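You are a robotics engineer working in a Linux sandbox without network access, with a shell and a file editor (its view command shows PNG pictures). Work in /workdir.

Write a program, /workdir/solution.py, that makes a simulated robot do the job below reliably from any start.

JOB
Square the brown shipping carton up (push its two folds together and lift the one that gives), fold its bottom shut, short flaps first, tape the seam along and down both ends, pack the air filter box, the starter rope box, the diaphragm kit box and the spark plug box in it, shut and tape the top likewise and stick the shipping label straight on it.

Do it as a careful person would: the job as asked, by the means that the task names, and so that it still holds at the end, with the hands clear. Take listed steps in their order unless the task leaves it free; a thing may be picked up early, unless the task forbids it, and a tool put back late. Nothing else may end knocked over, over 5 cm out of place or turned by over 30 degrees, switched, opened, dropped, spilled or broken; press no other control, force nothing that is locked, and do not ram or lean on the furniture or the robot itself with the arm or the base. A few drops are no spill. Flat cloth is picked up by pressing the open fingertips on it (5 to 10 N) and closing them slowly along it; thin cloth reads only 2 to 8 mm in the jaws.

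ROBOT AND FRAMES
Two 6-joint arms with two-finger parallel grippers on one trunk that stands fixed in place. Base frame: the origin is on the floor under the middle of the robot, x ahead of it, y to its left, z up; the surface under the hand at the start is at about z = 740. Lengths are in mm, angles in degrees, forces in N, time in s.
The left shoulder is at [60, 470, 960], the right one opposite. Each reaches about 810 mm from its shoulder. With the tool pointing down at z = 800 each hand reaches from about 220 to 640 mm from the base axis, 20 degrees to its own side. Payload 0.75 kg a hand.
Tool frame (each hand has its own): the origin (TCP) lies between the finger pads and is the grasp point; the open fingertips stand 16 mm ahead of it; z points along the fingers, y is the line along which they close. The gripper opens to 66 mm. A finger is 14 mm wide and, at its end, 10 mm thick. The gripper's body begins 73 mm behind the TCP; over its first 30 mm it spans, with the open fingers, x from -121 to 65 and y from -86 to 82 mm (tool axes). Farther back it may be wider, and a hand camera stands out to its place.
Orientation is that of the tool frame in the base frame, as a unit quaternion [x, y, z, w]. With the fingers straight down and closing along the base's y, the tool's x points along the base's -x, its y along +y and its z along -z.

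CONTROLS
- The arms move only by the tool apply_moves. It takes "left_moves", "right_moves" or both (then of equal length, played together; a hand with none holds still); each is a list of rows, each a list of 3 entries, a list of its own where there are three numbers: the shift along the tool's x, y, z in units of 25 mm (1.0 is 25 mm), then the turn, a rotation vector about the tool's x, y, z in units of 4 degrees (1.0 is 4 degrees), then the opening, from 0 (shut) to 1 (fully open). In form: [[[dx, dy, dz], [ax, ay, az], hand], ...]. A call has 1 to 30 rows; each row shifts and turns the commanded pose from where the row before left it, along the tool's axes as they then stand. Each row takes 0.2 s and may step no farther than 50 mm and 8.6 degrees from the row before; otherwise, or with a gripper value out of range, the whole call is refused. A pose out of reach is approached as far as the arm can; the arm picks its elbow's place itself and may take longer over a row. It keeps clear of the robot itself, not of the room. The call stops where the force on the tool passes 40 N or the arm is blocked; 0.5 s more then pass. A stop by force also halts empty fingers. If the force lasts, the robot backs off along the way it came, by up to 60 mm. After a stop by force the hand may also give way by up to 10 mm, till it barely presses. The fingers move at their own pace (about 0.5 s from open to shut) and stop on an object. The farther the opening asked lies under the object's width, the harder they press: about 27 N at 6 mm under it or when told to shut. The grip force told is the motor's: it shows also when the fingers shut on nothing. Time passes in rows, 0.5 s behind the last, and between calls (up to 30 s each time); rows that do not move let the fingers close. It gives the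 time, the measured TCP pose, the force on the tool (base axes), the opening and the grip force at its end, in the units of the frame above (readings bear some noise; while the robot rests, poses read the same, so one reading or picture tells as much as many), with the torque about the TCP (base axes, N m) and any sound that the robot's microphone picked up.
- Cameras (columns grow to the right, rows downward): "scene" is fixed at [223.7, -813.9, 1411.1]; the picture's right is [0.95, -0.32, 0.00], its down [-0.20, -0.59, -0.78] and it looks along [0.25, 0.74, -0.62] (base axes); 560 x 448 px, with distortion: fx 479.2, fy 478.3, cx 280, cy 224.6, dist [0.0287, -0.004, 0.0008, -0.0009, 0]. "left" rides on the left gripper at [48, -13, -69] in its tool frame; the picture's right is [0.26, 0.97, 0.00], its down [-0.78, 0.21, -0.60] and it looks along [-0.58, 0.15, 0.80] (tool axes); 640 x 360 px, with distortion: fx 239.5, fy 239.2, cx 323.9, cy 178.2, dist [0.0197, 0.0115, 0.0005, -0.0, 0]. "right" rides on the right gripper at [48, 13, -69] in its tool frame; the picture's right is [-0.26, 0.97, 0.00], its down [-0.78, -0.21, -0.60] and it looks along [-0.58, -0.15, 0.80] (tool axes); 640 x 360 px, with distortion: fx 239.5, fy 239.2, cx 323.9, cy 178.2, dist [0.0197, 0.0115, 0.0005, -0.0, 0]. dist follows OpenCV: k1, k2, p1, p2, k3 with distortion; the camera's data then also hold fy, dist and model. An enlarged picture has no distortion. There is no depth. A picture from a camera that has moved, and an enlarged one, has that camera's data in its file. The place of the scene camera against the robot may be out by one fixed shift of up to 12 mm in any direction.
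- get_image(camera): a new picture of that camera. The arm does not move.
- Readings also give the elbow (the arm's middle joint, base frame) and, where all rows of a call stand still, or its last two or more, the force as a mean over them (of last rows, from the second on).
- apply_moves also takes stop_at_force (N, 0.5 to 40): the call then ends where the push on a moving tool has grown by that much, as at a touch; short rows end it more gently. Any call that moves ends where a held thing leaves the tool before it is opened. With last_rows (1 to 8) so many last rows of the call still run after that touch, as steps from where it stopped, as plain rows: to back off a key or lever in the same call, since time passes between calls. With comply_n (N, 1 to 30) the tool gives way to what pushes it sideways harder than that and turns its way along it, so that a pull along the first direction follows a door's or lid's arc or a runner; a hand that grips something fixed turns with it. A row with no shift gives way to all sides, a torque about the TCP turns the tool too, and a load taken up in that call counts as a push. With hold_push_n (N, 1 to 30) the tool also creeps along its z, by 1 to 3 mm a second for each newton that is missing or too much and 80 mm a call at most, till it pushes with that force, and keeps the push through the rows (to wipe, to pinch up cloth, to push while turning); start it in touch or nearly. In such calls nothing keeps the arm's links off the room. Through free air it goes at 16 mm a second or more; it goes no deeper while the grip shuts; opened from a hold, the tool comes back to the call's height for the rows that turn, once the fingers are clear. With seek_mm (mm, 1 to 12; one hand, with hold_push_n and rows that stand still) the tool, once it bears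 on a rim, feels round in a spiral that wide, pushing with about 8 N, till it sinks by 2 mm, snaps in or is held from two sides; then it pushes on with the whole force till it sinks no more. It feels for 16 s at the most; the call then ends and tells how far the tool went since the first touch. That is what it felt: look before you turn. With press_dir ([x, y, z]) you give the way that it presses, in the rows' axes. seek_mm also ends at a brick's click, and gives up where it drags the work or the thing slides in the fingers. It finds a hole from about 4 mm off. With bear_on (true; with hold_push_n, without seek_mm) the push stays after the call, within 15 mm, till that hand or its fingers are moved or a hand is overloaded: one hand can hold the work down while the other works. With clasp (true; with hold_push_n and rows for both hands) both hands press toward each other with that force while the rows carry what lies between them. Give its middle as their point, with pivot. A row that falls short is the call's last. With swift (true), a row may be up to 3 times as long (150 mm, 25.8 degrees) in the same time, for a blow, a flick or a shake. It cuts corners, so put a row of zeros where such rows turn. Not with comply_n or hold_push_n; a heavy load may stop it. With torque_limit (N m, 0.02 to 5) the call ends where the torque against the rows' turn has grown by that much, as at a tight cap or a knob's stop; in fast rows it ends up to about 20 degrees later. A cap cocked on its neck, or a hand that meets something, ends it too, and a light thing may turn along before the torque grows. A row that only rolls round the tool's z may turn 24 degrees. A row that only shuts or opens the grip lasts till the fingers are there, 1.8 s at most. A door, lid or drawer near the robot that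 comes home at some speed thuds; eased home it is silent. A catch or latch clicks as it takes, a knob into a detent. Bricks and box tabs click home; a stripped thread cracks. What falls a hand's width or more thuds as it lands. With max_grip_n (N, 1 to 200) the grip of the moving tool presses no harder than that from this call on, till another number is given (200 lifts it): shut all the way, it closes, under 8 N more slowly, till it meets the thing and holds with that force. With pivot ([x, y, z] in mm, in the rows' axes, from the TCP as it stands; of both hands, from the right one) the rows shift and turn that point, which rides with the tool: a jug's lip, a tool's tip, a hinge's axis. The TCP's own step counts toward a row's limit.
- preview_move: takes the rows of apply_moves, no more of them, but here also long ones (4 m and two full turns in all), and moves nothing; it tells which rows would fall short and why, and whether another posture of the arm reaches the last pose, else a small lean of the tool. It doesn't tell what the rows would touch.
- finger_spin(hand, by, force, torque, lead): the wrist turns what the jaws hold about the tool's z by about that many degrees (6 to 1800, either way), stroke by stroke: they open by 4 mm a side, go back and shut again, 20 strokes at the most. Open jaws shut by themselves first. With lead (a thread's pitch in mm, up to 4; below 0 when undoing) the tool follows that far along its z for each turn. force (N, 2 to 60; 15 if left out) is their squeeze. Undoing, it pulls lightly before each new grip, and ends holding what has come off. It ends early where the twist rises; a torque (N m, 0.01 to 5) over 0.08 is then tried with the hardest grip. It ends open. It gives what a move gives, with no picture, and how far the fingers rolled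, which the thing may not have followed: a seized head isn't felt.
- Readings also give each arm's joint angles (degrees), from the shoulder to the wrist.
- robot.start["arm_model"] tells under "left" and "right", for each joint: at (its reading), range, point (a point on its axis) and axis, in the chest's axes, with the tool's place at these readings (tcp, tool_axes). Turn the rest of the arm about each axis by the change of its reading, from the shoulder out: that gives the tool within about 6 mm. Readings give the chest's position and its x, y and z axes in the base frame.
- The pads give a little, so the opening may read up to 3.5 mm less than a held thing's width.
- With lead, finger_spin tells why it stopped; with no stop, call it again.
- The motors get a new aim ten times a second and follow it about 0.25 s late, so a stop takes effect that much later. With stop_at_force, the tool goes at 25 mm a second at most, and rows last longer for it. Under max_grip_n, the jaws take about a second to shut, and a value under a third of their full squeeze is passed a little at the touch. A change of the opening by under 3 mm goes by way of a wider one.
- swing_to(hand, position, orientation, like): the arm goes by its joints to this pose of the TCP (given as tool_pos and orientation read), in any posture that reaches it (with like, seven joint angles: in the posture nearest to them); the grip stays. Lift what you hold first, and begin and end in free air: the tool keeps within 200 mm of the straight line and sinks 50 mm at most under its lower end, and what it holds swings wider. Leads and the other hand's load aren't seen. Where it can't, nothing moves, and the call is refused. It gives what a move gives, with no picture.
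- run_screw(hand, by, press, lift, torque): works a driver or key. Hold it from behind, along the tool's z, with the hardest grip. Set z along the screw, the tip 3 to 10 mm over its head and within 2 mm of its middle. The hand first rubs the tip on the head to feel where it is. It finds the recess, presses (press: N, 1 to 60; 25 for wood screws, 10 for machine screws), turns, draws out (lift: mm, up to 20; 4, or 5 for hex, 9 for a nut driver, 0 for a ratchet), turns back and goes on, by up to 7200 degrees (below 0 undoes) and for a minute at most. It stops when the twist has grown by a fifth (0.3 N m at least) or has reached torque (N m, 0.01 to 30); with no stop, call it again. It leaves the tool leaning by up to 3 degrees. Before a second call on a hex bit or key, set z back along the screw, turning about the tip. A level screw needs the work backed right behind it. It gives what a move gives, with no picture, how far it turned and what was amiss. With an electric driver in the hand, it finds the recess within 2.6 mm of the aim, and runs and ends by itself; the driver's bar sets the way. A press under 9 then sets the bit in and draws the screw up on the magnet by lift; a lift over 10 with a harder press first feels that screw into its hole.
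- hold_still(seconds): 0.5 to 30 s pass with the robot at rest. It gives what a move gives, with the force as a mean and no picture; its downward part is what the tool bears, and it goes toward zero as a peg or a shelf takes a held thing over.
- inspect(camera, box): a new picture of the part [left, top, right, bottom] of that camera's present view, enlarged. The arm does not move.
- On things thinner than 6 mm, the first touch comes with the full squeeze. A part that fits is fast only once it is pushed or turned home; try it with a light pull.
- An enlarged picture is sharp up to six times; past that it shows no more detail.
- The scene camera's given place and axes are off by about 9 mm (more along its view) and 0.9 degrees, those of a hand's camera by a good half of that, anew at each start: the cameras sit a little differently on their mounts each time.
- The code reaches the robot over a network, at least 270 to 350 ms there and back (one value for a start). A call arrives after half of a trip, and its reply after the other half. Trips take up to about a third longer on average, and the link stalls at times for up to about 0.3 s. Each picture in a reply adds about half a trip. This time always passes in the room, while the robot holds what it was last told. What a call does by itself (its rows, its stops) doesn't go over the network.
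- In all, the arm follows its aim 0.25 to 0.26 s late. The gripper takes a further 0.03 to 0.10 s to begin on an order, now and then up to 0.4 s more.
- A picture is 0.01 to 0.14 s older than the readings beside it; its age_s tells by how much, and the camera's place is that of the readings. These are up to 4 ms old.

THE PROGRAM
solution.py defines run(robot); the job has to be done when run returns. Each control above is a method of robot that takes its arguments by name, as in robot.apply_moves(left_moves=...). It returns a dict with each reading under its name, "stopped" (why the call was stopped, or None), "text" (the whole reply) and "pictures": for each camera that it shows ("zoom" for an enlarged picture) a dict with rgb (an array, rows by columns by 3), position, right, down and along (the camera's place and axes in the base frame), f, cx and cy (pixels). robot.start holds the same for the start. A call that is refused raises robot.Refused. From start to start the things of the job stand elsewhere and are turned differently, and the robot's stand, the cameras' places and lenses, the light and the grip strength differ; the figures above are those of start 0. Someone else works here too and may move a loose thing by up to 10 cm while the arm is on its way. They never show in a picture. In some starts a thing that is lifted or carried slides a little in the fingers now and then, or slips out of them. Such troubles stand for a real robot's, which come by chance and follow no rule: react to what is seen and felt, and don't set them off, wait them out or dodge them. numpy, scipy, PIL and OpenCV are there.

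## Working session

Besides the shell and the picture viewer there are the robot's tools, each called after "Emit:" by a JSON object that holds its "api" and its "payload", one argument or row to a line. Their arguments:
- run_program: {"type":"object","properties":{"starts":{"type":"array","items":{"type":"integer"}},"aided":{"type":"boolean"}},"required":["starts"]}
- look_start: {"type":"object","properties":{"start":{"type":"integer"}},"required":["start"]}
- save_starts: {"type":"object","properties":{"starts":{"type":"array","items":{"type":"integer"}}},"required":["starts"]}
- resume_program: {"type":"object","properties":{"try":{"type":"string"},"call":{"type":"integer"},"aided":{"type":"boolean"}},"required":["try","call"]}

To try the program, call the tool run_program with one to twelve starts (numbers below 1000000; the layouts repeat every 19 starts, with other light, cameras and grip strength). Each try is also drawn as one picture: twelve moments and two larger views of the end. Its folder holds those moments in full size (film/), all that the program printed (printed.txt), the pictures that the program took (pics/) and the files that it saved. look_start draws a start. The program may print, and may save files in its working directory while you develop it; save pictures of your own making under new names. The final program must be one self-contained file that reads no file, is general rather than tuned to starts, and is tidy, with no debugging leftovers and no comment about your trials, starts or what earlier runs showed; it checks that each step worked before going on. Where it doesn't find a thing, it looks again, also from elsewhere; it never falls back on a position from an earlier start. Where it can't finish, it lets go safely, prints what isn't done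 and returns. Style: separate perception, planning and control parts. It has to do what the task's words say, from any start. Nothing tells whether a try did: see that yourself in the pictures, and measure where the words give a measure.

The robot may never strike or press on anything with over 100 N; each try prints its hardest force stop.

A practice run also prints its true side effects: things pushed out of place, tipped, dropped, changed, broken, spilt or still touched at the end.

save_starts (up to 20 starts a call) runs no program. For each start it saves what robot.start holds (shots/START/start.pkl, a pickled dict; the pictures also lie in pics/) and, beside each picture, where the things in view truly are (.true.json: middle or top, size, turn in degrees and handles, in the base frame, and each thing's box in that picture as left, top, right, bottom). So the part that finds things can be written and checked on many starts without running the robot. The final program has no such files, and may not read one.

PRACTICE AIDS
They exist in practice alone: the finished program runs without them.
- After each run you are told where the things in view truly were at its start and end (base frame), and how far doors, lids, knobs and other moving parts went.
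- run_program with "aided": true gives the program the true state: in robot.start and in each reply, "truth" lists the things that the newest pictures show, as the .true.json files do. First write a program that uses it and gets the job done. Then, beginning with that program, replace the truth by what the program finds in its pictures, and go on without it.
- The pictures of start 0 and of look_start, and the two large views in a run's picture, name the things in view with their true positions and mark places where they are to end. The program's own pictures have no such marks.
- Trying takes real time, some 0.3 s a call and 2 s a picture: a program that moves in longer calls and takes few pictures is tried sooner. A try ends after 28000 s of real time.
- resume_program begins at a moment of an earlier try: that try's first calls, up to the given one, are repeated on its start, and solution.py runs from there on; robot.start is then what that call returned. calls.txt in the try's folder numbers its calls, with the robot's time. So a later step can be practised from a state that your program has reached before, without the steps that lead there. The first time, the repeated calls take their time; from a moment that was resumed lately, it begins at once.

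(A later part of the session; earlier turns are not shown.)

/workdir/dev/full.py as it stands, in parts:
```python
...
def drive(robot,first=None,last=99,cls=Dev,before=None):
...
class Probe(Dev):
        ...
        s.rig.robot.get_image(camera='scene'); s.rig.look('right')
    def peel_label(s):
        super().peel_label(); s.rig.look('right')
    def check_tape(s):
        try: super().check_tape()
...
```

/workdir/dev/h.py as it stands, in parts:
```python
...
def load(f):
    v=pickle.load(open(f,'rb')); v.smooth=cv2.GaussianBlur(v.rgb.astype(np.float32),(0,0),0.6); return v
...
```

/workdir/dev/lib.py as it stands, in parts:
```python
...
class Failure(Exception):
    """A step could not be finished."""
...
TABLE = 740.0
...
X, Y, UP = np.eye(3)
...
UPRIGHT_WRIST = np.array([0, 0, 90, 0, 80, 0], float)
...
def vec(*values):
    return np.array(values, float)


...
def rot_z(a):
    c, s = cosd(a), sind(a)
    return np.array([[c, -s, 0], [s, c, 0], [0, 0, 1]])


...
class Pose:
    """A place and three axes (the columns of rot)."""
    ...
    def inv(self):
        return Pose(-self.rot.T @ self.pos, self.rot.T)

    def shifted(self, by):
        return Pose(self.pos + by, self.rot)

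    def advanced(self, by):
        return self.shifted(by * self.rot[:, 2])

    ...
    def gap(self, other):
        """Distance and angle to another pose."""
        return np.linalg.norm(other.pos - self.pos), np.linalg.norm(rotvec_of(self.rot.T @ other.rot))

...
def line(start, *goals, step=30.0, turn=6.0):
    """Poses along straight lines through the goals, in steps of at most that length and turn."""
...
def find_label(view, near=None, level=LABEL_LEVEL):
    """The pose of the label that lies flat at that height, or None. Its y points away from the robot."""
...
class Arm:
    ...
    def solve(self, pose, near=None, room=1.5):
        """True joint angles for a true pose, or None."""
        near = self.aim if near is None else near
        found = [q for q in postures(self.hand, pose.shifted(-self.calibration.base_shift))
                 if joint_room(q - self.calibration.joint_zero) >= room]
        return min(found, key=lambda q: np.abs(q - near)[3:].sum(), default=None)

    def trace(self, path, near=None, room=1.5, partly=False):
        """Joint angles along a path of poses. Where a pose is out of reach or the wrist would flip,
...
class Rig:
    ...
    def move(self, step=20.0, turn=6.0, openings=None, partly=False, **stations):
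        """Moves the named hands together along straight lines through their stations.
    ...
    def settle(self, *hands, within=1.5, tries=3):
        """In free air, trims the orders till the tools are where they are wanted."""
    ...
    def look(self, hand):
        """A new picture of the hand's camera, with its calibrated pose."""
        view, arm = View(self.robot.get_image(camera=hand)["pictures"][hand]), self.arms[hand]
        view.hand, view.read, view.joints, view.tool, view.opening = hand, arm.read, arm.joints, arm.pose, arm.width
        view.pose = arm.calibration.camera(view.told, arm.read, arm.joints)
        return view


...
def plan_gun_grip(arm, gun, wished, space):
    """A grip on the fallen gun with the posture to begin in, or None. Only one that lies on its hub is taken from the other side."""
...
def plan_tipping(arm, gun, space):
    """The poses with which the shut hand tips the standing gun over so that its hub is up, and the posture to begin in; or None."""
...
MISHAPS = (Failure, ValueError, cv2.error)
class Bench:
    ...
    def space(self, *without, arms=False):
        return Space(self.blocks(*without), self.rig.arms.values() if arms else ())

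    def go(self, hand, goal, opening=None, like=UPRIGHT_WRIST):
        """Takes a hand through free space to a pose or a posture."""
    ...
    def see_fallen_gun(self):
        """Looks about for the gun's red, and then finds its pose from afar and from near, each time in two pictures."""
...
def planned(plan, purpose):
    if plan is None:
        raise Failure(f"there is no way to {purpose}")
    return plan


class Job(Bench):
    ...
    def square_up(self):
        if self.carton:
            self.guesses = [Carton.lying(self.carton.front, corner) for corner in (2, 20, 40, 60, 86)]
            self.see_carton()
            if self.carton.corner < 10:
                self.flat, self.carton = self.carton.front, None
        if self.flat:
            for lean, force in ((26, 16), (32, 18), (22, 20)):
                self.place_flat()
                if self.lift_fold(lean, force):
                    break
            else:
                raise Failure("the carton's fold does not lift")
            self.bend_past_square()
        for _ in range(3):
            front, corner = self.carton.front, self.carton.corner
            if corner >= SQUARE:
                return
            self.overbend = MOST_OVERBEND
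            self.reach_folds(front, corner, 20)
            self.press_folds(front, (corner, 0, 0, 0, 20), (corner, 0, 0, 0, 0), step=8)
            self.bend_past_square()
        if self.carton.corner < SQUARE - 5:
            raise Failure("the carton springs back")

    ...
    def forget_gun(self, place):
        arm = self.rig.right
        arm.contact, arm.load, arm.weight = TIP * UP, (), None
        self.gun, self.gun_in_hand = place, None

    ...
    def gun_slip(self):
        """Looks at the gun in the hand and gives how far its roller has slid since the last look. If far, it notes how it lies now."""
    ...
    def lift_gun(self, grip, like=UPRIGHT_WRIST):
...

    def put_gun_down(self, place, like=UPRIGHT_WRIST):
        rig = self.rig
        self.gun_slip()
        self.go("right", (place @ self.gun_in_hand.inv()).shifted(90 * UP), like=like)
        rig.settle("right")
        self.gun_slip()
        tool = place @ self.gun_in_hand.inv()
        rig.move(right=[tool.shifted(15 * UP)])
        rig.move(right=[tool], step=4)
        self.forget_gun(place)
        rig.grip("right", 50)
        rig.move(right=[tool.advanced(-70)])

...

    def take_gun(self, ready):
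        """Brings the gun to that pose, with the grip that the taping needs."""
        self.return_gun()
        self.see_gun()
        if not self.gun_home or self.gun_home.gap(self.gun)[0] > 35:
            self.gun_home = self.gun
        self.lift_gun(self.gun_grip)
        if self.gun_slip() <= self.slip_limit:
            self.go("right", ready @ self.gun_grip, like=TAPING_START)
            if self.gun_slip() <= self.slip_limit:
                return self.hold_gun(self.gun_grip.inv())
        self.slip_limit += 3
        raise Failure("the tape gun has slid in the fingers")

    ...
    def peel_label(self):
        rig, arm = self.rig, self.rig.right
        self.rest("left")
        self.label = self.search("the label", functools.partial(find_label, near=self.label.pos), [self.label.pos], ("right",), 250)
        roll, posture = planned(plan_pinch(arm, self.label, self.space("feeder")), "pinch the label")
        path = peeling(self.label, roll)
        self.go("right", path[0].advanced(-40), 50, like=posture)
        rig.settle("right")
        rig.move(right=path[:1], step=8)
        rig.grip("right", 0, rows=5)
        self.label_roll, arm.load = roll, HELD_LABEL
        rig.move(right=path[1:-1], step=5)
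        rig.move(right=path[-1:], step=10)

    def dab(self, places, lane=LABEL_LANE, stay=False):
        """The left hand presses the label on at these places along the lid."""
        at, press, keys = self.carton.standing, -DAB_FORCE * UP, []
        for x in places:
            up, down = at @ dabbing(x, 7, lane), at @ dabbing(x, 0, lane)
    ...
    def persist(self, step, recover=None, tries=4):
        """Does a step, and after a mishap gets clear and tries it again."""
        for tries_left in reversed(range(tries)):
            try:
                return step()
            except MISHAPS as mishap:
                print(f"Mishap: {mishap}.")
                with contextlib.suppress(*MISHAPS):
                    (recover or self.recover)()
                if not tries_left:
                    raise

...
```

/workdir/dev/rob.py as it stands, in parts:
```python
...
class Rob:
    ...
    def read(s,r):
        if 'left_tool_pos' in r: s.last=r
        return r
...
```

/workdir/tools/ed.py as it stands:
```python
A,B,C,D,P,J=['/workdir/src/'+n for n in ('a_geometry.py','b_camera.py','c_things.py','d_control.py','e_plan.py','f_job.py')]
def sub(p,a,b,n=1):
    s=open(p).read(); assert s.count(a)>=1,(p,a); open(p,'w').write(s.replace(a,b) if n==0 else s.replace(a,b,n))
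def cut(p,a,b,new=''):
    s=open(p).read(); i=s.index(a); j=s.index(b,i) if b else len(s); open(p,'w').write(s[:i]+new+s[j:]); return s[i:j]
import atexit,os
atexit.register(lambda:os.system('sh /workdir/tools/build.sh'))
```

```bash
cd /workdir; sed -n '40,143p;405,503p' src/e_plan.py
```

```text
    return (np.linalg.norm(np.maximum(over, 0), axis=1) + np.minimum(over.max(1), 0) - 0.85 * radii).min() - 12


class Space:
    """What the arms must keep clear of: the table, blocks (each a pose and half sizes) and each other."""

    def __init__(self, blocks, arms=()):
        self.middles = np.array([pose.pos for pose, _ in blocks]).reshape(-1, 1, 3)
        self.axes = np.array([pose.rot for pose, _ in blocks]).reshape(-1, 3, 3)
        self.halves = np.array([half for _, half in blocks]).reshape(-1, 1, 3)
        self.arms = {arm.hand: arm_balls(arm.hand, arm.aim, arm.opening, arm.load) for arm in arms}

    def distances(self, points):
        """Each point's distance from each block."""
        over = np.abs((points - self.middles) @ self.axes) - self.halves
        return np.linalg.norm(np.maximum(over, 0), axis=2) + np.minimum(over.max(2), 0)

    def off(self, points):
        """Each point's distance from the nearest block."""
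        return self.distances(points).min(0, initial=500.0)

    def lets_pass(self, before, after, margin):
        """Whether points that have moved keep the margin from each block, or at least what they had of it."""
        return (self.distances(after).min(1) > np.minimum(self.distances(before).min(1) - 2, margin)).all()

    def clearance(self, arm, q, opening=None, table=True):
        """The arm's least distance from anything."""
        points, radii = arm_balls(arm.hand, q, arm.opening if opening is None else opening, arm.load)
        least = (np.minimum(self.off(points), points[:, 2] - TABLE if table else np.inf) - radii).min()
        for hand, (others, other_radii) in self.arms.items():
            if hand != arm.hand:
                least = min(least, (cdist(points, others) - radii[:, None] - other_radii).min() - 25)
        return min(least, trunk_room(arm, q))


def lifted(arm, q, by):
    """The posture with the tool straight over its place, by so much or as far as it goes."""
    for _ in range(int(by // 30)):
        higher = arm.solve(arm.pose_at(q).shifted(30 * UP), q)
        if higher is None or np.abs(higher - q).max() > 20:
            break
        q = higher
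    return q


# What is kept clear of before the table has been seen: all that is low, and all that is far.
UNSEEN = [(Pose((600, 0, TABLE)), vec(400, 900, 85)), (Pose((880, 0, TABLE)), vec(190, 900, 270))]


def rest_posture(hand):
    return inverse(hand, Pose((340, 480 * SIDE[hand], 1040), POINTING_DOWN))


def route(arm, goal, space, margin=30.0, opening=None):
    """A joint track to the goal posture that keeps the margin, or the most of it that its ends allow."""
    def clearance(q):
        return space.clearance(arm, q, opening)

    def track_via(*stations):
        stations = [arm.aim, *stations, goal]
        return [q for a, b in zip(stations, stations[1:]) if np.abs(a - b).max() > 0.01 for q in joint_line(arm.hand, a, b)]

    def candidates():
        rest = rest_posture(arm.hand)
        yield ()
        for first, last in ((60, 60), (0, 120), (120, 0), (120, 120), (210, 210)):
            yield lifted(arm, arm.aim, first), lifted(arm, goal, last)
        for first, last in ((60, 60), (150, 150)):
            yield lifted(arm, arm.aim, first), rest, lifted(arm, goal, last)
        for first, last in ((60, 60), (150, 150), (240, 150)):
            ends = lifted(arm, arm.aim, first), lifted(arm, goal, last)
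            yield ends[0], *(np.r_[rest[:3], end[3:]] for end in ends), ends[1]
        dice = np.random.default_rng(0)
        for spread in np.linspace(8, 45, 70):
            ends = lifted(arm, arm.aim, dice.choice((0, 60, 150))), lifted(arm, goal, dice.choice((0, 60, 150)))
            middle = np.mean(ends, axis=0) + spread * (dice.normal(size=6) * (0.6, 0.6, 0.6, 1, 1, 1) - (0, 0.7, 0, 0, 0, 0))
            if joint_room(middle) > 6 and middle[2] > 60 and arm_points(arm.hand, middle)[1][0] > 170:
                yield ends[0], middle, ends[1]

    ends = [(arm.pose_at(q), clearance(q)) for q in (arm.aim, goal)]

    def shortfall(q, before):
        if q[SHOULDER] < before[SHOULDER] and arm.strain(before) > MOST_STRAIN:
            return margin
        tool = arm.pose_at(q)
        return min(margin, *(room - 3 + 0.2 * np.dot(tool.gap(end), (1, 2)) for end, room in ends)) - clearance(q)

    best, least = None, 0.6 * margin
    for stations in candidates():
        track, worst = track_via(*stations) or [goal], 0.0
        for before, q in zip([arm.aim] + track, track):
            worst = max(worst, shortfall(q, before))
            if worst >= least:
                break
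        if worst < least:
            best, least = track, worst
        if least <= 0:
            break
    return best


# ======================================================================================
# Planning: where to look from
# ======================================================================================


def gun_grip(lean, x, depth=8.0, turn=0.0):
    """A grip across the handle, in the gun's axes: from the hub's side, or turned by 180 from the other."""
    return Pose((x, HANDLE[1], 0), rot_x(turn)) @ Pose(-depth * UP, rot_y(lean) @ POINTING_DOWN)


# Weak fingers have to hold the gun nearer to its weight, where the roll lets only their tips get at the handle.
DEEP_GRIP, FORWARD_GRIP, WEAK_SQUEEZE = gun_grip(12, -52), gun_grip(13, -39, -6), 21.0
TAPE_LEG, FIRST_TILT = 48.0, -25.0
ROLLER_SIDE, ROLLER_LID = END + ROLLER_RADIUS, LID + ROLLER_RADIUS
SEALING_SPOT, SEALING_DRIFTS = (420, -28, -62), (Pose(), Pose((2, 5, 0), rot_z(-1)))
TAPING_START, TAPING_END = vec(30, 20, 110, -165, 55, 20), vec(70, 60, 60, -100, 90, -100)


def gun_at(x, z, tilt, skew=0.0):
    """The gun with its roller's axis at (x, 0, z), travelling to the left; at tilt 0 it points straight down."""
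    return Pose((x, 0, z), rot_z(skew) @ axes_from(-Y, x=X * sind(tilt) - UP * cosd(tilt))) @ Pose(-ROLLER)


def plan_taping(arm, at, grip):
    """The least skew with which the arm gets the gun up the right wall, and the most tilt with
    which it gets it down the left one; or None."""
    def reaches(places, tilt, skew, like):
        track = [arm.solve(at @ gun_at(x, z, tilt, skew) @ grip, like, room=3) for x, z in places]
        return all(q is not None and np.abs(q - like).max() < 90 and trunk_room(arm, q) > 0 for q in track)

    low = LID - TAPE_LEG
    up = ((ROLLER_SIDE + 30, low + 25), (ROLLER_SIDE + 18, low), (ROLLER_SIDE - 5, low), (ROLLER_SIDE - 5, ROLLER_LID + 8))
    down = ((-ROLLER_SIDE - 5, low + 8), (-ROLLER_SIDE + 4, low + 8), (-ROLLER_SIDE - 5, LID))
    skew = next((skew for skew in range(0, -13, -1) if reaches(up, FIRST_TILT, skew, TAPING_START)), None)
    tilt = next((tilt for tilt in range(52, 43, -2) if reaches(down, tilt, 0, TAPING_END)), None)
    return None if None in (skew, tilt) else (skew, tilt)


def can_seal(arms, at, grip):
    """Whether both arms reach for shutting and taping the carton that stands so."""
    holds = [arms["left"].solve(at @ pose, UPRIGHT_WRIST) for pose in (holding_short(18), folding_far(90), holding_aside())]
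    return all(q is not None and q[ELBOW] > 29 for q in holds) and plan_taping(arms["right"], at, grip) is not None


def plan_sealing(arms, roll, flaps, grip, space):
    """The place and turn at which to shut and tape the carton: with room round it, and well within both arms' reach."""
    clasp = clasp_pose("right", Carton(Pose()), (0, 12), 90, 45).shifted(30 * X) @ gripper_points(CLASP_OPENING)
    tools = np.concatenate([clasp, gun_at(ROLLER_SIDE + 18, LID - TAPE_LEG, FIRST_TILT) @ gun_points()])
    best, most = None, 0.0
    for x, y, yaw in sorted(itertools.product(range(388, 437, 8), range(-44, 5, 8), (-58, -60, -62, -64)),
                            key=lambda spot: np.abs(np.subtract(spot, SEALING_SPOT) * (1, 1, 3)).sum()):
        carton = Carton.resting(x, y, yaw, roll, flaps)
        room = min(space.off(carton.rim()).min(), space.off(carton.standing @ tools).min() + 8, 28)
        if room > most:
            strays = [Pose(carton.pose.pos + size * np.r_[way[:2], 0], rot_z(yaw + 0.45 * size * way[2]))
                      for size in (3, 6, 9) for way in corners(np.ones(3))]
            room *= np.mean([can_seal(arms, at, grip) for at in strays])
        if room > most:
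            best, most = (x, y, yaw), room
    return best


def gun_exit(q):
    """Postures that bring the gun back from the left wall.

    There the shoulder is too weak to lift it, so the elbow lifts it and the wrist folds it in first.
    """
    raised = vec(q[0], q[1], 30, q[3], q[4], q[5])
    level = vec(q[0], q[1], 30, q[3], q[4] + 15, -140)
    folded = vec(q[0] - 5, q[1], 36, -113, 122, -140)
    return [raised, level, folded, folded + vec(-10, -25, 20, 0, 0, 0), vec(35, 15, 95, -110, 70, -110)]


def gun_points():
    """Points on the tape gun's outside."""
    turns = np.linspace(0, 360, 10, endpoint=False)
    rings = [middle + (radius * cosd(a), radius * sind(a), z) for middle, radius in ((ROLL, ROLL_RADIUS), (ROLLER, ROLLER_RADIUS))
             for a in turns for z in (-29, 29)]
    return np.concatenate([rings, HANDLE + corners(HANDLE_HALF)])


def first_posture(arm, path, space, opening):
    """A posture from which the arm follows the path with ease and touches nothing, or None."""
    for start in postures(arm.hand, path[0]):
        track = arm.trace(line(path[0], *path, step=40), start, room=4)
        if track and track_room(track) > 10 and min(q[ELBOW] for q in track) > 36 and min(space.clearance(arm, q, opening) for q in track) > 0:
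            return track[0]
    return None


def plan_gun_grip(arm, gun, wished, space):
    """A grip on the fallen gun with the posture to begin in, or None. Only one that lies on its hub is taken from the other side."""
    turn = 180 if gun.rot[2, 2] < -0.7 else 0
    grips = [gun_grip(lean, x, 10, turn) for lean, x in ((12, -62), (-8, -62), (30, -62), (-28, -72), (-42, -85))]
    for grip in grips if turn else [wished, *grips]:
        posture = first_posture(arm, [(gun @ grip).advanced(-70), gun @ grip, (gun @ grip).shifted(110 * UP)], space, FULL_OPENING)
        if posture is not None:
            return grip, posture
    return None


def plan_standing(arm, hold, home, space):
```

```bash
cd /workdir; ls -d runs/07*; grep -l "cannot reach along" runs/07*/printed.txt; for f in $(grep -l "cannot reach along" runs/07*/printed.txt); do d=$(dirname $f); cat $f | head -30; grep -n "slip\|FAIL\|put_gun\|lift_gun" $d/notes.txt | tail -32 | cut -c1-170; done; cat /tmp/dry0.txt /tmp/dry1.txt
```

```text
runs/070_start19
runs/070_start22
runs/070_start23
runs/070_start28
runs/071_start41
runs/071_start42
runs/071_start47
runs/071_start57
runs/072_start45
runs/072_start48
runs/072_start54
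runs/072_start66
runs/072_start74
runs/072_start76
runs/073_start57
runs/073_start76
runs/074_start57
runs/074_start76
runs/071_start57/printed.txt
Mishap: the left hand cannot reach along its way to [398.  10. 933.].
Mishap: the carton was not found.
Mishap: the carton was not found.
NOT DONE from 4 shutting and taping the bottom
46:[205 t487 c63] FAIL in shut_long_flaps the left hand cannot reach along its way to [398.  10. 933.]
52:[257 t665 c142] FAIL in see_carton the carton was not found
56:[284 t766 c188] FAIL in see_carton the carton was not found
```

```bash
cd /workdir; cat runs/072_start54/printed.txt | cut -c1-200; tail -42 runs/072_start54/notes.txt | cut -c1-190; ps aux | grep dry_all | head -4
```

```text
Mishap: the diaphragm kit box was missed.
Mishap: the tape gun has slid in the fingers.
Mishap: the tape gun has slid in the fingers.
Mishap: the tape gun has slid in the fingers.
Mishap: the tape gun has slid in the fingers.
Mishap: the tape gun has slid in the fingers.
Mishap: the tape gun has slid in the fingers.
Mishap: the tape gun has slid in the fingers.
Mishap: the tape gun has slid in the fingers.
Mishap: the tape gun has slid in the fingers.
Mishap: the tape gun has slid in the fingers.
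Mishap: the tape gun has slid in the fingers.
Mishap: the tape gun is not in the hand.
Mishap: the tape gun has slid in the fingers.
Mishap: the tape gun has slid in the fingers.
SHORT 530 as the arm can: row 1 (row 1: the arm can't take that pose from this posture; short by 0.0 mm and 4.0 degrees)
Mishap: the tape gun has slid in the fingers.
Mishap: the tape gun has slid in the fingers.
Mishap: the tape gun has slid in the fingers.
Mishap: the tape gun has slid in the fingers.
Mishap: stopped in row 5 (right hand): the held thing left the tool; the commanded pose is now the measured one.
Mishap: the tape gun has slid in the fingers.
Mishap: the tape gun has slid in the fingers.
Mishap: the right hand has no free way to [ 280. -102.  970.].
NOT DONE from 4 shutting and taping the bottom
[571 t1112 c107] gun_has_slid  True
[572 t1112 c107] gun_has_slid  False
[577 t1119 c108] gun_has_slid  False
[582 t1127 c108] put_gun_down  true K[414 -26 866] y-62 Z[0 0] c88 B[90 90 90 90] T[-0 -0 -2 5] err [-1. -3.  1.] 0.2 
[584 t1130 c108] see_gun  air[310 320]90(1,-2,1) spa[380 320]90(1,-1,0) dia[460 300]0(-4,0,0) sta[450 390]90(-2,-2,0) gun -3,-2,0 label -2,-2,-0
[594 t1144 c109] lift_gun  true K[415 -26 866] y-62 Z[0 0] c88 B[90 90 90 90] T[-0 -0 -2 6] err [-1. -3.  1.] 0.2 
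[595 t1144 c109] gun_has_slid  True
[596 t1144 c110] gun_has_slid  False
[601 t1151 c110] gun_has_slid  False
[606 t1159 c110] put_gun_down  true K[415 -25 866] y-62 Z[0 0] c88 B[90 90 90 90] T[-0 -0 -2 6] err [-2. -3.  1.] 0.1 
[608 t1162 c111] see_gun  air[310 320]90(1,-2,1) spa[380 320]90(1,-1,0) dia[460 300]0(-4,0,0) sta[450 390]90(-2,-2,0) gun -3,-2,1 label -2,-2,-0
[616 t1173 c111] lift_gun  true K[415 -25 866] y-63 Z[0 0] c88 B[90 90 90 90] T[-0 -0 -2 6] err [-2. -3.  1.] 0.3 
[617 t1173 c111] gun_has_slid  True
[618 t1173 c112] gun_has_slid  False
[622 t1180 c112] gun_has_slid  False
[627 t1188 c113] put_gun_down  true K[415 -25 866] y-63 Z[0 0] c88 B[90 90 90 90] T[-0 -0 -2 6] err [-2. -3.  1.] 0.3 
[629 t1190 c113] see_gun  air[310 320]90(1,-2,1) spa[380 320]90(1,-1,0) dia[460 300]0(-4,0,0) sta[450 390]90(-2,-2,0) gun -3,-2,1 label -2,-2,-0
[638 t1203 c113] lift_gun  true K[415 -25 866] y-62 Z[0 0] c88 B[90 90 90 90] T[-0 -0 -2 6] err [-2. -3.  1.] 0.2 
[639 t1203 c114] gun_has_slid  False
[641 t1211 c114] gun_has_slid  True
[643 t1214 c115] gun_has_slid  False
[647 t1224 c116] gun_has_slid  True
[649 t1229 c116] FAIL in put_gun_down stopped in row 5 (right hand): the held thing left the tool; the commanded pose is now the measured one
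[659 t1245 c118] fallen gun [ 575.9 -480.2  769. ] handle [ 487.7 -498.4  769. ] hub [0. 0. 1.] true ([579.0, -478.0, 769.0], [[486.0, -496.0, 769.0]], 0) 648:thud
[669 t1261 c119] lift_gun  [-3. 40. 75. -1. 77. -4.] true K[416 -25 866] y-63 Z[0 0] c88 B[90 90 90 90] T[-0 -0 -2 5] err [-3. -3.  1.] 0.3 
[670 t1261 c119] gun_has_slid  True
[675 t1267 c120] gun_has_slid  False
[680 t1275 c120] put_gun_down  true K[417 -25 866] y-63 Z[0 0] c88 B[90 90 90 90] T[-0 -0 -2 5] err [-3. -3.  1.] 0.3 
[682 t1278 c120] see_gun  air[310 320]90(1,-2,1) spa[380 320]90(1,-1,0) dia[460 300]0(-4,0,0) sta[450 390]90(-2,-2,0) gun -2,-2,1 label -2,-2,-0
[692 t1292 c120] lift_gun  true K[417 -25 866] y-63 Z[0 0] c88 B[90 90 90 90] T[-0 -0 -2 6] err [-4. -3.  1.] 0.5 
[693 t1292 c121] gun_has_slid  True
[694 t1296 c121] FAIL in tape_seam the tape gun has slid in the fingers
[698 t1305 c122] gun_has_slid  True
[703 t1313 c122] gun_has_slid  True
[703 t1313 c122] FAIL in put_gun_down the right hand cannot reach along its way to [ 484. -465.  806.]
[703 t1313 c122] FAIL in recover the right hand cannot reach along its way to [ 484. -465.  806.]
[705 t1317 c126] see_carton  true K[420 -13 866] y-63 Z[0 0] c88 B[88 88 53 52] T[-0 -0 -1 6] err [-2. -0.  1.] 0.0 
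[705 t1317 c131] FAIL in shut_long_flaps the right hand has no free way to [ 280. -102.  970.]
[709 t1334 c132] gun_has_slid  True
[714 t1342 c132] gun_has_slid  False
[719 t1350 c132] put_gun_down  true K[420 -14 866] y-63 Z[0 0] c88 B[88 88 53 52] T[-0 -0 -1 6] err [-2. -0.  1.] 0.1 
[723 t1358 c133] recover  true K[420 -14 866] y-63 Z[0 0] c88 B[88 88 53 52] T[-0 -0 -1 6] err [-2. -0.  1.] 0.1 
agent     3258  0.0  0.0   7696  3204 ?        S    01:39   0:00 timeout 500 python3 dry_all.py 99 17 3
agent     3260  0.0  0.0   7696  3204 ?        S    01:39   0:00 timeout 500 python3 dry_all.py 99 9 0
```

```bash
cd /workdir; cp -r src dev/src_bak_8; PYTHONPATH=tools python3 - <<'E'
from ed import *
sub(P,'''def plan_standing(arm, hold, home, space):''','''def plan_putting(arm, hold, wished, like):
    """The wished place, or the nearest one to it, at which the arm can set down the gun that it holds so; or None."""
    for turn, shift in itertools.product((0, -8, 8, -16, 16, -40, 40, -80, 80), ((0, 0, 0), (-12, 0, 0), (-18, 15, 0))):
        place = Pose(wished.pos + shift, rot_z(turn) @ wished.rot)
        tool = place @ hold.inv()
        start = arm.solve(tool.shifted(90 * UP), like)
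        if start is not None and arm.trace(line(tool.shifted(90 * UP), tool, step=15), start) is not None:
            return place, start
    return None


def plan_standing(arm, hold, home, space):''')
cut(J,'    def put_gun_down(self','    def take_gun(self','''    def put_gun_down(self, wished, like=UPRIGHT_WRIST):
        """Sets the gun down as near to the wished place as its lie in the hand allows."""
        rig = self.rig
        self.gun_slip()
        for _ in range(3):
            hold = self.gun_in_hand
            place, posture = planned(plan_putting(rig.right, hold, wished, like), "put the tape gun down")
            self.go("right", posture)
            rig.settle("right")
            self.gun_slip()
            if self.gun_in_hand is hold:
                break
        tool = place @ self.gun_in_hand.inv()
        rig.move(right=[tool.shifted(15 * UP)])
        rig.move(right=[tool], step=4)
        self.forget_gun(place)
        rig.grip("right", 50)
        rig.move(right=[tool.advanced(-70)], partly=True)

    def return_gun(self):
        """Gets the gun back to its place: from the hand, or from however it has fallen."""
        arm = self.rig.right
        for _ in range(8):
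            if self.gun_in_hand and self.gun_in_hand.rot[2, 2] < 0:
                self.tumbled.add("gun")
                self.put_gun_down(self.gun_home)
                if self.gun.gap(self.gun_home)[1] < 20:
                    self.tumbled.discard("gun")
            elif self.gun_in_hand:
                self.put_gun_down(*planned(plan_standing(arm, self.gun_in_hand, self.gun_home, self.space(arms=True)), "stand the tape gun up"))
            if "gun" not in self.tumbled:
                return
            self.see_fallen_gun()
            grip = plan_gun_grip(arm, self.gun, self.gun_grip, self.space(arms=True))
            if grip or abs(self.gun.rot[2, 2]) > 0.7:
                self.lift_gun(*planned(grip, "grip the fallen tape gun"))
            else:
                path, posture = planned(plan_tipping(arm, self.gun, self.space(arms=True)), "lay the tape gun down")
                self.go("right", path[0], 0, posture)
                self.rig.move(right=path, step=10)
        raise Failure("the tape gun does not come back to its place")

''')
sub(J,'''                with contextlib.suppress(*MISHAPS):
                    (recover or self.recover)()
                if not tries_left:''','''                for _ in range(3):
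                    with contextlib.suppress(*MISHAPS):
                        (recover or self.recover)()
                        break
                if not tries_left:''')
sub(J,'''        rig.move(right=path[-1:], step=10)

    def dab''','''        rig.move(right=path[-1:], step=10)
        if find_label(rig.look("right"), near=self.label.pos):
            self.label_roll, arm.load = None, ()
            raise Failure("the label has not come off its backing")

    def dab''')
E
cd dev; python3 - <<'E'
from h import *
import glob
v=load('07245:587') if 0 else None
E
sed -n 1,60p h.py | cut -c1-200; cat t_v.py
```

```text
"""development harness"""
import pickle,os,sys,time,glob
import numpy as np
np.set_printoptions(precision=1,suppress=True,linewidth=200)
import lib
from lib import *
DRY=False
class Counted:
    def __init__(s,robot,n=0):
        s._r=robot; s.heard=[]; s.n=n; s.start=robot.start; s.Refused=robot.Refused; s.truth={}; s._t(robot.start); s.log=open('log.txt','a')
    def _t(s,r):
        for t in r.get('truth',[]) or []: s.truth[t['name'].replace('brown shipping carton ','').replace('brown shipping ','')]=t
        s.fresh={t['name'].replace('brown shipping carton ','').replace('brown shipping ','') for t in r.get('truth',[]) or []}
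    def __getattr__(s,k):
        f=getattr(s._r,k)
        def g(**kw):
            s.n+=1
            try: r=f(**kw)
            except s.Refused as e:
                s.log.write(f"#{s.n} {k} REFUSED {e} {str(kw)[:300]}\n"); s.log.flush(); print('REFUSED',s.n,k,str(e)[:200]); raise
            s._t(r)
            if 'left_tool_pos' in r:
                o={a:b for a,b in kw.items() if not a.endswith('_moves')}
                s.log.write(f"#{s.n} {k} {o} rows={[len(kw[a]) for a in kw if a.endswith('_moves')]} t={r['t']} L{r['left_tool_pos']} F{r['left_contact_force']} w{r['left_width']} R{r['right_tool_pos'
                extra=[l for l in r['text'].split('\n') if not l.startswith(('left_','right_','chest','t:','truth')) and l.strip() and 'joints allow' not in l]
                if any('out of reach' in l for l in extra): print('SHORT',s.n,[l for l in extra if 'out of reach' in l][0][-110:])
                s.heard+=[f'{s.n}:'+l[7:] for l in extra if l.startswith('heard')]
                if extra: s.log.write('   '+' | '.join(extra)[:600]+'\n')
            else: s.log.write(f"#{s.n} {k} {kw}\n")
            s.log.flush()
            return r
        return g
def checkpoint(rig,name,**state):
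    rig.wait(0.5); rb=rig.robot; rig.robot=None; rep=rig.reply; rig.reply=None
    pickle.dump(dict(rig=rig,n=rb.n,t=rep['t'],state=state,truth=rb.truth),open(f'ck_{name}.pkl','wb')); rig.robot=rb; rig.reply=rep
    print('CK',name,os.path.basename(os.getcwd()),'call',rb.n,'t',rep['t'])
def begin(robot,name='*'):
    """fresh rig, or that of the checkpoint that matches the resumed moment"""
    if robot.start['t']<0.01: return Rig(Counted(robot)),None
    st=os.path.basename(os.getcwd()).split('_')[1]
    for f in sorted(glob.glob(f'/workdir/runs/*_{st}*/ck_{name}.pkl'),reverse=True):
        d=pickle.load(open(f,'rb'))
        if abs(d['t']-robot.start['t'])<40 and all(np.abs(d['rig'].arms[h].read.pos-robot.start[h+'_tool_pos']).max()<4.0 for h in HANDS):
            rig=d['rig']
            for a in rig.arms.values():
                for k,v in vars(Arm(a.hand,robot.start)).items(): a.__dict__.setdefault(k,v)
                if a.push is None: a.push=np.zeros(3)
            rig.sounds=[]
            rig.robot=Counted(robot,d['n']); rig.robot.truth={**d['truth'],**rig.robot.truth}; rig.take(robot.start); print('resumed',f[14:]); return rig,d['state']
    raise SystemExit(f"no checkpoint at t={robot.start['t']}")
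def keep(name,view,rig=None):
    sm=view.smooth; view.smooth=None; view.__dict__.pop("masks",None)
    if rig: view.truth={k:rig.robot.truth[k] for k in rig.robot.fresh}
    pickle.dump(view,open(name+'.view','wb')); view.smooth=sm; return view
def load(f):
    v=pickle.load(open(f,'rb')); v.smooth=cv2.GaussianBlur(v.rgb.astype(np.float32),(0,0),0.6); return v
def show(rig,tag='',hs=HANDS):
    for h in hs:
        a=rig.arms[h]; print(f"{tag} t={rig.reply['t']} {h[0]} p{a.pose.pos} d{a.pose.pos-a.goal.pos} r{rotvec_of(a.pose.rot@a.goal.rot.T)} F{a.force} w{a.width}",rig.reply['stopped'] or '')
def angles(rig):
from h import *
ims=[]
for a in sys.argv[1:]:
    r,ns=a.split(':'); d=glob.glob(f'../runs/{r[:3]}_start{r[3:]}')[0]
    for n in ns.split(','):
        v=load(f'{d}/views/{int(n):04d}.view'); im=v.rgb[...,::-1].copy(); cv2.putText(im,f'{r}:{n}',(5,25),0,.8,(255,255,0),2); ims.append(im)
sheet(ims,3,(480,270))
```

```bash
cd /workdir/dev; cat > t.py <<'E'
from h import *
import re
for f in sorted(glob.glob('../runs/0[5-7]*/notes.txt')):
    d=os.path.dirname(f)
    for l in open(f):
        if '] peel_label' in l:
            n=int(l[1:].split()[0]); vs=sorted(int(os.path.basename(x)[:4]) for x in glob.glob(d+'/views/*.view'))
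            for m in [x for x in vs if n-14<=x<=n+2]:
                v=load(f'{d}/views/{m:04d}.view'); r=find_label(v,near=vec(600,-230,TABLE)) or find_label(v)
                print(d[-12:],n,m,v.hand,v.opening,r and r.pos)
E
python3 t.py; cat /tmp/dry0.txt /tmp/dry1.txt
```

```text
s/061_start1 522 509 right 65.8 None
s/061_start1 522 512 right 65.8 None
s/061_start1 522 514 right 65.8 None
s/061_start1 522 516 right 65.8 [ 636.4 -157.6  815. ]
/061_start13 561 547 left 65.6 [ 662.4 -168.1  815. ]
/061_start13 561 551 right 65.9 [569.3 490.8 815. ]
/061_start13 561 554 right 65.9 [ 659.4 -167.   815. ]
/061_start14 503 489 left 65.8 [ 603.2 -174.6  815. ]
/061_start14 503 493 right 65.9 None
/061_start14 503 496 right 65.9 [ 601.6 -175.4  815. ]
/063_start23 809 797 right 65.8 None
/063_start23 809 800 right 65.8 None
/063_start23 809 802 right 65.8 [ 612.3 -269.2  815. ]
/063_start26 582 568 right 65.9 None
/063_start26 582 571 right 65.9 [ 703.1 -250.5  815. ]
/063_start36 594 580 right 65.8 None
/063_start36 594 583 right 65.8 [ 641.4 -308.5  815. ]
/072_start45 586 572 right 65.6 None
/072_start45 586 574 right 65.6 None
/072_start45 586 576 right 65.6 [ 704.3 -251.3  815. ]
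/072_start45 586 587 right 0.2 None
```

```bash
cd /workdir; cat > solution.py <<'E'
import sys; sys.path.insert(0,'/workdir/dev')
from full import *
def run(robot): drive(robot,cls=Probe)
E
python3 - <<'E'
s=open('/workdir/dev/full.py').read()
s=s.replace('''    def peel_label(s):
        super().peel_label(); s.rig.look('right')
''','')
open('/workdir/dev/full.py','w').write(s)
E
while pgrep -f dry_all >/dev/null; do sleep 5; done; tail -n 30 /tmp/dry0.txt /tmp/dry1.txt | cut -c1-220
```

```text
==> /tmp/dry0.txt <==
17 t1076 c148 air sta dia slide[-48  60] dragr spa[ 610 -111][493  98] spa
3 t1131 c204 air sta spa dragl dia[494  47][441 119] dia slide[ 60 150] nocarry(np.float64(412.0), np.float64(-28.0), np.float64(-62.0), 180) slide_flat/feeder/r=14 carry/board/r=13 shut_short_flaps/feeder/r=13 tape_righ

==> /tmp/dry1.txt <==
9 t1089 c171 air dia dragl spa[650  86][526 255] spa slide[-70   0] dragr sta[639 -85][550  36] sta slide[  0 -15]
0 t1077 c179 spa sta dia dragr air[629 -78][514  79] air slide[-15  15]
```

Emit:
{"api": "run_program", "payload": {
  "starts": [66,57,74,54],
  "aided": true
}}

```text
start 66: the program ran to its end; ended at 1269 s after 555 calls; force stops 0; side effects: none; picture: runs/075_start66/film.png
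truly, at the start (base frame, mm): brown shipping carton middle [443.0, 7.0, 742.0], turned -95.0 degrees; air filter box middle [364.0, 311.0, 757.0], turned 65.0 degrees; brown shipping carton inside top [398.0, 11.0, 818.0], turned -95.0 degrees; starter rope box middle [639.0, -85.0, 755.0], turned 177.0 degrees; diaphragm kit box middle [417.0, 197.0, 751.0], turned 171.0 degrees; spark plug box middle [650.0, 86.0, 753.0], turned -91.0 degrees; shipping label middle [698.0, -257.0, 815.0], turned -82.0 degrees; brown shipping carton left bottom flap middle [361.0, 50.0, 748.0], turned to 0.0 degrees (shut 90.0, open 0.0); brown shipping carton left wall middle [446.0, 42.0, 748.0], turned to 2.0 degrees (shut 90.0, open 0.0); brown shipping carton front bottom flap middle [354.0, 15.0, 742.0], turned to 0.0 degrees (shut 90.0, open 0.0); brown shipping carton left top flap middle [530.0, 34.0, 748.0], turned to 0.0 degrees (shut 90.0, open 0.0); rope pulley middle [670.0, -970.0, 753.0], turned -65.0 degrees; brown shipping carton front top flap middle [531.0, -1.0, 742.0], turned to 0.0 degrees (shut 90.0, open 0.0); shim board middle [560.0, -1095.0, 749.0], turned -90.0 degrees
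truly, at the end (base frame, mm): brown shipping carton middle [345.0, -61.0, 866.0], turned -65.0 degrees; air filter box middle [301.0, 329.0, 757.0], turned 89.0 degrees; brown shipping carton inside top [414.0, -29.0, 911.0], turned -65.0 degrees; starter rope box middle [522.0, 307.0, 755.0], turned -90.0 degrees; diaphragm kit box middle [380.0, 379.0, 751.0], turned -91.0 degrees; spark plug box middle [449.0, 320.0, 753.0], turned -90.0 degrees; shipping label middle [698.0, -257.0, 815.0], turned -82.0 degrees; red tape gun middle [428.0, -386.0, 769.0], turned 22.0 degrees; brown shipping carton right wall middle [463.0, -133.0, 866.0], turned to 87.4 degrees (shut 90.0, open 0.0); brown shipping carton right bottom flap middle [448.0, -98.0, 913.0], turned to 90.0 degrees (shut 90.0, open 0.0); brown shipping carton left wall middle [368.0, 70.0, 866.0], turned to 87.4 degrees (shut 90.0, open 0.0)
truly, parts that move: brown shipping carton left bottom flap turns from 90 (shut) to 0 (open) degrees: 0 at the start, 0 to 112 on the way, 90 at the end; brown shipping carton left wall turns from 90 (shut) to 0 (open) degrees: 2 at the start, 2 to 135 on the way, 87.4 at the end; brown shipping carton front bottom flap turns from 90 (shut) to 0 (open) degrees: 0 at the start, -1.5 to 90.6 on the way, 90.3 at the end; brown shipping carton left top flap turns from 90 (shut) to 0 (open) degrees: 0 at the start, 0 to 0 on the way, -0 at the end; brown shipping carton front top flap turns from 90 (shut) to 0 (open) degrees: 0 at the start, 0 to 5.6 on the way, 1.4 at the end; brown shipping carton back bottom flap turns from 90 (shut) to 0 (open) degrees: 0 at the start, -1.5 to 90.3 on the way, 90.3 at the end; brown shipping carton back wall turns from 90 (shut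) to 0 (open) degrees: 178 at the start, 45 to 178 on the way, 92.6 at the end; brown shipping carton back top flap turns from 90 (shut) to 0 (open) degrees: 0 at the start, -2.4 to 2.6 on the way, 0.7 at the end
Mishap: the tape is missing on the left end.
Mishap: the tape is missing on the left end.
Mishap: the tape is missing on the left end.
Mishap: the tape gun does not get over the carton's edge.
NOT DONE from 4 shutting and taping the bottom

start 57: the program ran to its end; ended at 337 s after 144 calls; force stops 0; side effects: none; picture: runs/075_start57/film.png
truly, at the start (base frame, mm): brown shipping carton middle [392.0, -119.0, 742.0], turned -68.0 degrees; air filter box middle [629.0, -78.0, 757.0], turned -34.0 degrees; brown shipping carton inside top [350.0, -136.0, 818.0], turned -68.0 degrees; starter rope box middle [482.0, 85.0, 755.0], turned -110.0 degrees; diaphragm kit box middle [554.0, 179.0, 751.0], turned -163.0 degrees; spark plug box middle [322.0, 76.0, 753.0], turned 12.0 degrees; shipping label middle [681.0, -361.0, 815.0], turned -113.0 degrees; brown shipping carton back wall middle [448.0, -258.0, 751.0], turned to 178.0 degrees (shut 90.0, open 0.0); brown shipping carton back bottom flap middle [365.0, -292.0, 751.0], turned to 0.0 degrees (shut 90.0, open 0.0); brown shipping carton left wall middle [378.0, -87.0, 748.0], turned to 2.0 degrees (shut 90.0, open 0.0); brown shipping carton left top flap middle [457.0, -55.0, 748.0], turned to 0.0 degrees (shut 90.0, open 0.0); brown shipping carton back top flap middle [530.0, -225.0, 751.0], turned to 0.0 degrees (shut 90.0, open 0.0); brown shipping carton left bottom flap middle [300.0, -119.0, 748.0], turned to 0.0 degrees (shut 90.0, open 0.0); brown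 shipping carton front top flap middle [474.0, -86.0, 742.0], turned to 0.0 degrees (shut 90.0, open 0.0); red tape gun middle [493.0, -553.0, 769.0], turned -6.0 degrees; brown shipping carton front bottom flap middle [309.0, -153.0, 742.0], turned to 0.0 degrees (shut 90.0, open 0.0)
truly, at the end (base frame, mm): air filter box middle [640.0, 20.0, 757.0], turned -37.0 degrees; starter rope box middle [413.0, 308.0, 755.0], turned -91.0 degrees; diaphragm kit box middle [507.0, 298.0, 751.0], turned 179.0 degrees; spark plug box middle [315.0, 287.0, 753.0], turned -1.0 degrees; shipping label middle [681.0, -361.0, 815.0], turned -113.0 degrees; red tape gun middle [493.0, -553.0, 769.0], turned -6.0 degrees; brown shipping carton back bottom flap middle [365.0, -292.0, 751.0], turned to 0.0 degrees (shut 90.0, open 0.0); brown shipping carton back wall middle [448.0, -258.0, 751.0], turned to 178.0 degrees (shut 90.0, open 0.0); brown shipping carton back top flap middle [530.0, -225.0, 751.0], turned to 0.0 degrees (shut 90.0, open 0.0)
truly, parts that move: brown shipping carton back wall turns from 90 (shut) to 0 (open) degrees: 178 at the start, 178 to 178 on the way, 178 at the end; brown shipping carton back bottom flap turns from 90 (shut) to 0 (open) degrees: 0 at the start, 0 to 0 on the way, 0 at the end; brown shipping carton left wall turns from 90 (shut) to 0 (open) degrees: 2 at the start, 2 to 2 on the way, 2 at the end; brown shipping carton left top flap turns from 90 (shut) to 0 (open) degrees: 0 at the start, 0 to 0 on the way, 0 at the end; brown shipping carton back top flap turns from 90 (shut) to 0 (open) degrees: 0 at the start, 0 to 0 on the way, 0 at the end; brown shipping carton left bottom flap turns from 90 (shut) to 0 (open) degrees: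 0 at the start, 0 to 0 on the way, 0 at the end; brown shipping carton front top flap turns from 90 (shut) to 0 (open) degrees: 0 at the start, 0 to 0 on the way, 0 at the end; brown shipping carton front bottom flap turns from 90 (shut) to 0 (open) degrees: 0 at the start, 0 to 0 on the way, 0 at the end
Mishap: there is no way to get at the air filter box.
Mishap: there is no way to get at the air filter box.
Mishap: there is no way to get at the air filter box.
Mishap: there is no way to get at the air filter box.
NOT DONE from 2 making room

start 74: the program ran to its end; ended at 1656 s after 748 calls; force stops 0; side effects: none; picture: runs/075_start74/film.png
truly, at the start (base frame, mm): brown shipping carton middle [421.0, -128.0, 742.0], turned -74.0 degrees; air filter box middle [334.0, 171.0, 757.0], turned -40.0 degrees; brown shipping carton inside top [379.0, -140.0, 818.0], turned -74.0 degrees; starter rope box middle [472.0, 82.0, 755.0], turned 52.0 degrees; diaphragm kit box middle [569.0, 110.0, 751.0], turned -71.0 degrees; spark plug box middle [610.0, -110.0, 753.0], turned -47.0 degrees; shipping label middle [640.0, -308.0, 815.0], turned -83.0 degrees; brown shipping carton back bottom flap middle [377.0, -296.0, 751.0], turned to 0.0 degrees (shut 90.0, open 0.0); brown shipping carton left wall middle [412.0, -94.0, 748.0], turned to 2.0 degrees (shut 90.0, open 0.0); brown shipping carton right bottom flap middle [391.0, -329.0, 744.0], turned to -0.0 degrees (shut 90.0, open 0.0); brown shipping carton left bottom flap middle [330.0, -117.0, 748.0], turned to 0.0 degrees (shut 90.0, open 0.0); brown shipping carton back wall middle [463.0, -272.0, 751.0], turned to 178.0 degrees (shut 90.0, open 0.0); brown shipping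 carton left top flap middle [493.0, -70.0, 748.0], turned to 0.0 degrees (shut 90.0, open 0.0); brown shipping carton front bottom flap middle [336.0, -152.0, 742.0], turned to 0.0 degrees (shut 90.0, open 0.0); brown shipping carton front top flap middle [507.0, -103.0, 742.0], turned to 0.0 degrees (shut 90.0, open 0.0); brown shipping carton back top flap middle [548.0, -247.0, 751.0], turned to 0.0 degrees (shut 90.0, open 0.0)
truly, at the end (base frame, mm): brown shipping carton middle [470.0, 95.0, 792.0], turned -93.0 degrees; shipping label middle [365.0, 97.0, 845.0], turned -3.0 degrees; red tape gun middle [478.0, -528.0, 769.0], turned 28.0 degrees; brown shipping carton left wall middle [399.0, 207.0, 792.0], turned to 87.4 degrees (shut 90.0, open 0.0); brown shipping carton left top flap middle [399.0, 169.0, 839.0], turned to 89.9 degrees (shut 90.0, open 0.0); brown shipping carton back top flap middle [355.0, 94.0, 843.0], turned to 90.2 degrees (shut 90.0, open 0.0); brown shipping carton front top flap middle [432.0, 97.0, 843.0], turned to 90.2 degrees (shut 90.0, open 0.0)
truly, parts that move: brown shipping carton back bottom flap turns from 90 (shut) to 0 (open) degrees: 0 at the start, -1.5 to 90.3 on the way, 90 at the end; brown shipping carton left wall turns from 90 (shut) to 0 (open) degrees: 2 at the start, 2 to 135 on the way, 87.4 at the end; brown shipping carton right bottom flap turns from 90 (shut) to 0 (open) degrees: -0 at the start, -0 to 98.4 on the way, 89.7 at the end; brown shipping carton left bottom flap turns from 90 (shut) to 0 (open) degrees: 0 at the start, 0 to 111.1 on the way, 89.7 at the end; brown shipping carton back wall turns from 90 (shut) to 0 (open) degrees: 178 at the start, 45 to 178 on the way, 92.6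 at the end; brown shipping carton left top flap turns from 90 (shut) to 0 (open) degrees: 0 at the start, 0 to 108.5 on the way, 89.9 at the end; brown shipping carton front bottom flap turns from 90 (shut) to 0 (open) degrees: 0 at the start, -1.5 to 90.7 on the way, 90 at the end; brown shipping carton front top flap turns from 90 (shut) to 0 (open) degrees: 0 at the start, -43.4 to 90.3 on the way, 90.2 at the end
Mishap: the diaphragm kit box was missed.
Mishap: the tape gun has slid in the fingers.
Mishap: stopped in row 9 (right hand): the held thing left the tool; the commanded pose is now the measured one.
/workdir/dev/h.py:86: UserWarning: Optimal rotation is not uniquely or poorly defined for the given sets of vectors.
  A,B=np.array(pts,float).transpose(1,0,2); R=Rotation.align_vectors(B-B.mean(0),A-A.mean(0))[0].as_matrix()
steps done to 13

start 54: the program ran to its end; ended at 1560 s after 671 calls; force stops 0; side effects: none; picture: runs/075_start54/film.png
truly, at the start (base frame, mm): brown shipping carton middle [426.0, -78.0, 742.0], turned -102.0 degrees; air filter box middle [387.0, 201.0, 757.0], turned -144.0 degrees; brown shipping carton inside top [382.0, -69.0, 818.0], turned -102.0 degrees; starter rope box middle [609.0, 53.0, 755.0], turned -149.0 degrees; diaphragm kit box middle [517.0, 151.0, 751.0], turned 56.0 degrees; spark plug box middle [369.0, 94.0, 753.0], turned 150.0 degrees; shipping label middle [669.0, -262.0, 815.0], turned -91.0 degrees; brown shipping carton back wall middle [396.0, -225.0, 751.0], turned to 178.0 degrees (shut 90.0, open 0.0); brown shipping carton back bottom flap middle [309.0, -207.0, 751.0], turned to 0.0 degrees (shut 90.0, open 0.0); brown shipping carton back top flap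 middle [483.0, -243.0, 751.0], turned to 0.0 degrees (shut 90.0, open 0.0); brown shipping carton front bottom flap middle [339.0, -60.0, 742.0], turned to 0.0 degrees (shut 90.0, open 0.0); brown shipping carton left wall middle [433.0, -44.0, 748.0], turned to 2.0 degrees (shut 90.0, open 0.0); brown shipping carton left bottom flap middle [350.0, -26.0, 748.0], turned to 0.0 degrees (shut 90.0, open 0.0); brown shipping carton front top flap middle [513.0, -96.0, 742.0], turned to 0.0 degrees (shut 90.0, open 0.0); brown shipping carton left top flap middle [516.0, -61.0, 748.0], turned to 0.0 degrees (shut 90.0, open 0.0); label feeder middle [695.0, -263.0, 777.0], turned -91.0 degrees
truly, at the end (base frame, mm): brown shipping carton middle [472.0, 98.0, 792.0], turned -93.0 degrees; shipping label middle [368.0, 104.0, 845.0], turned -3.0 degrees; red tape gun middle [561.0, -455.0, 769.0], turned -6.0 degrees; brown shipping carton left wall middle [400.0, 211.0, 792.0], turned to 87.6 degrees (shut 90.0, open 0.0); brown shipping carton left top flap middle [400.0, 173.0, 839.0], turned to 89.9 degrees (shut 90.0, open 0.0); brown shipping carton back top flap middle [357.0, 98.0, 843.0], turned to 90.2 degrees (shut 90.0, open 0.0); brown shipping carton front top flap middle [434.0, 100.0, 843.0], turned to 90.2 degrees (shut 90.0, open 0.0)
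truly, parts that move: brown shipping carton back wall turns from 90 (shut) to 0 (open) degrees: 178 at the start, 45 to 178 on the way, 92.4 at the end; brown shipping carton back bottom flap turns from 90 (shut) to 0 (open) degrees: 0 at the start, -1.5 to 90.3 on the way, 90 at the end; brown shipping carton back top flap turns from 90 (shut) to 0 (open) degrees: 0 at the start, -43.5 to 90.4 on the way, 90.2 at the end; brown shipping carton front bottom flap turns from 90 (shut) to 0 (open) degrees: 0 at the start, -1.5 to 90.4 on the way, 90 at the end; brown shipping carton left wall turns from 90 (shut) to 0 (open) degrees: 2 at the start, 2 to 135 on the way, 87.6 at the end; brown shipping carton left bottom flap turns from 90 (shut) to 0 (open) degrees: 0 at the start, 0 to 107.7 on the way, 89.7 at the end; brown shipping carton front top flap turns from 90 (shut) to 0 (open) degrees: 0 at the start, -40.5 to 90.3 on the way, 90.2 at the end; brown shipping carton left top flap turns from 90 (shut) to 0 (open) degrees: 0 at the start, 0 to 106.6 on the way, 89.9 at the end
Mishap: the tape gun is not in the hand.
Mishap: stopped in row 1 (left hand): the held thing left the tool; the commanded pose is now the measured one.
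steps done to 13
```

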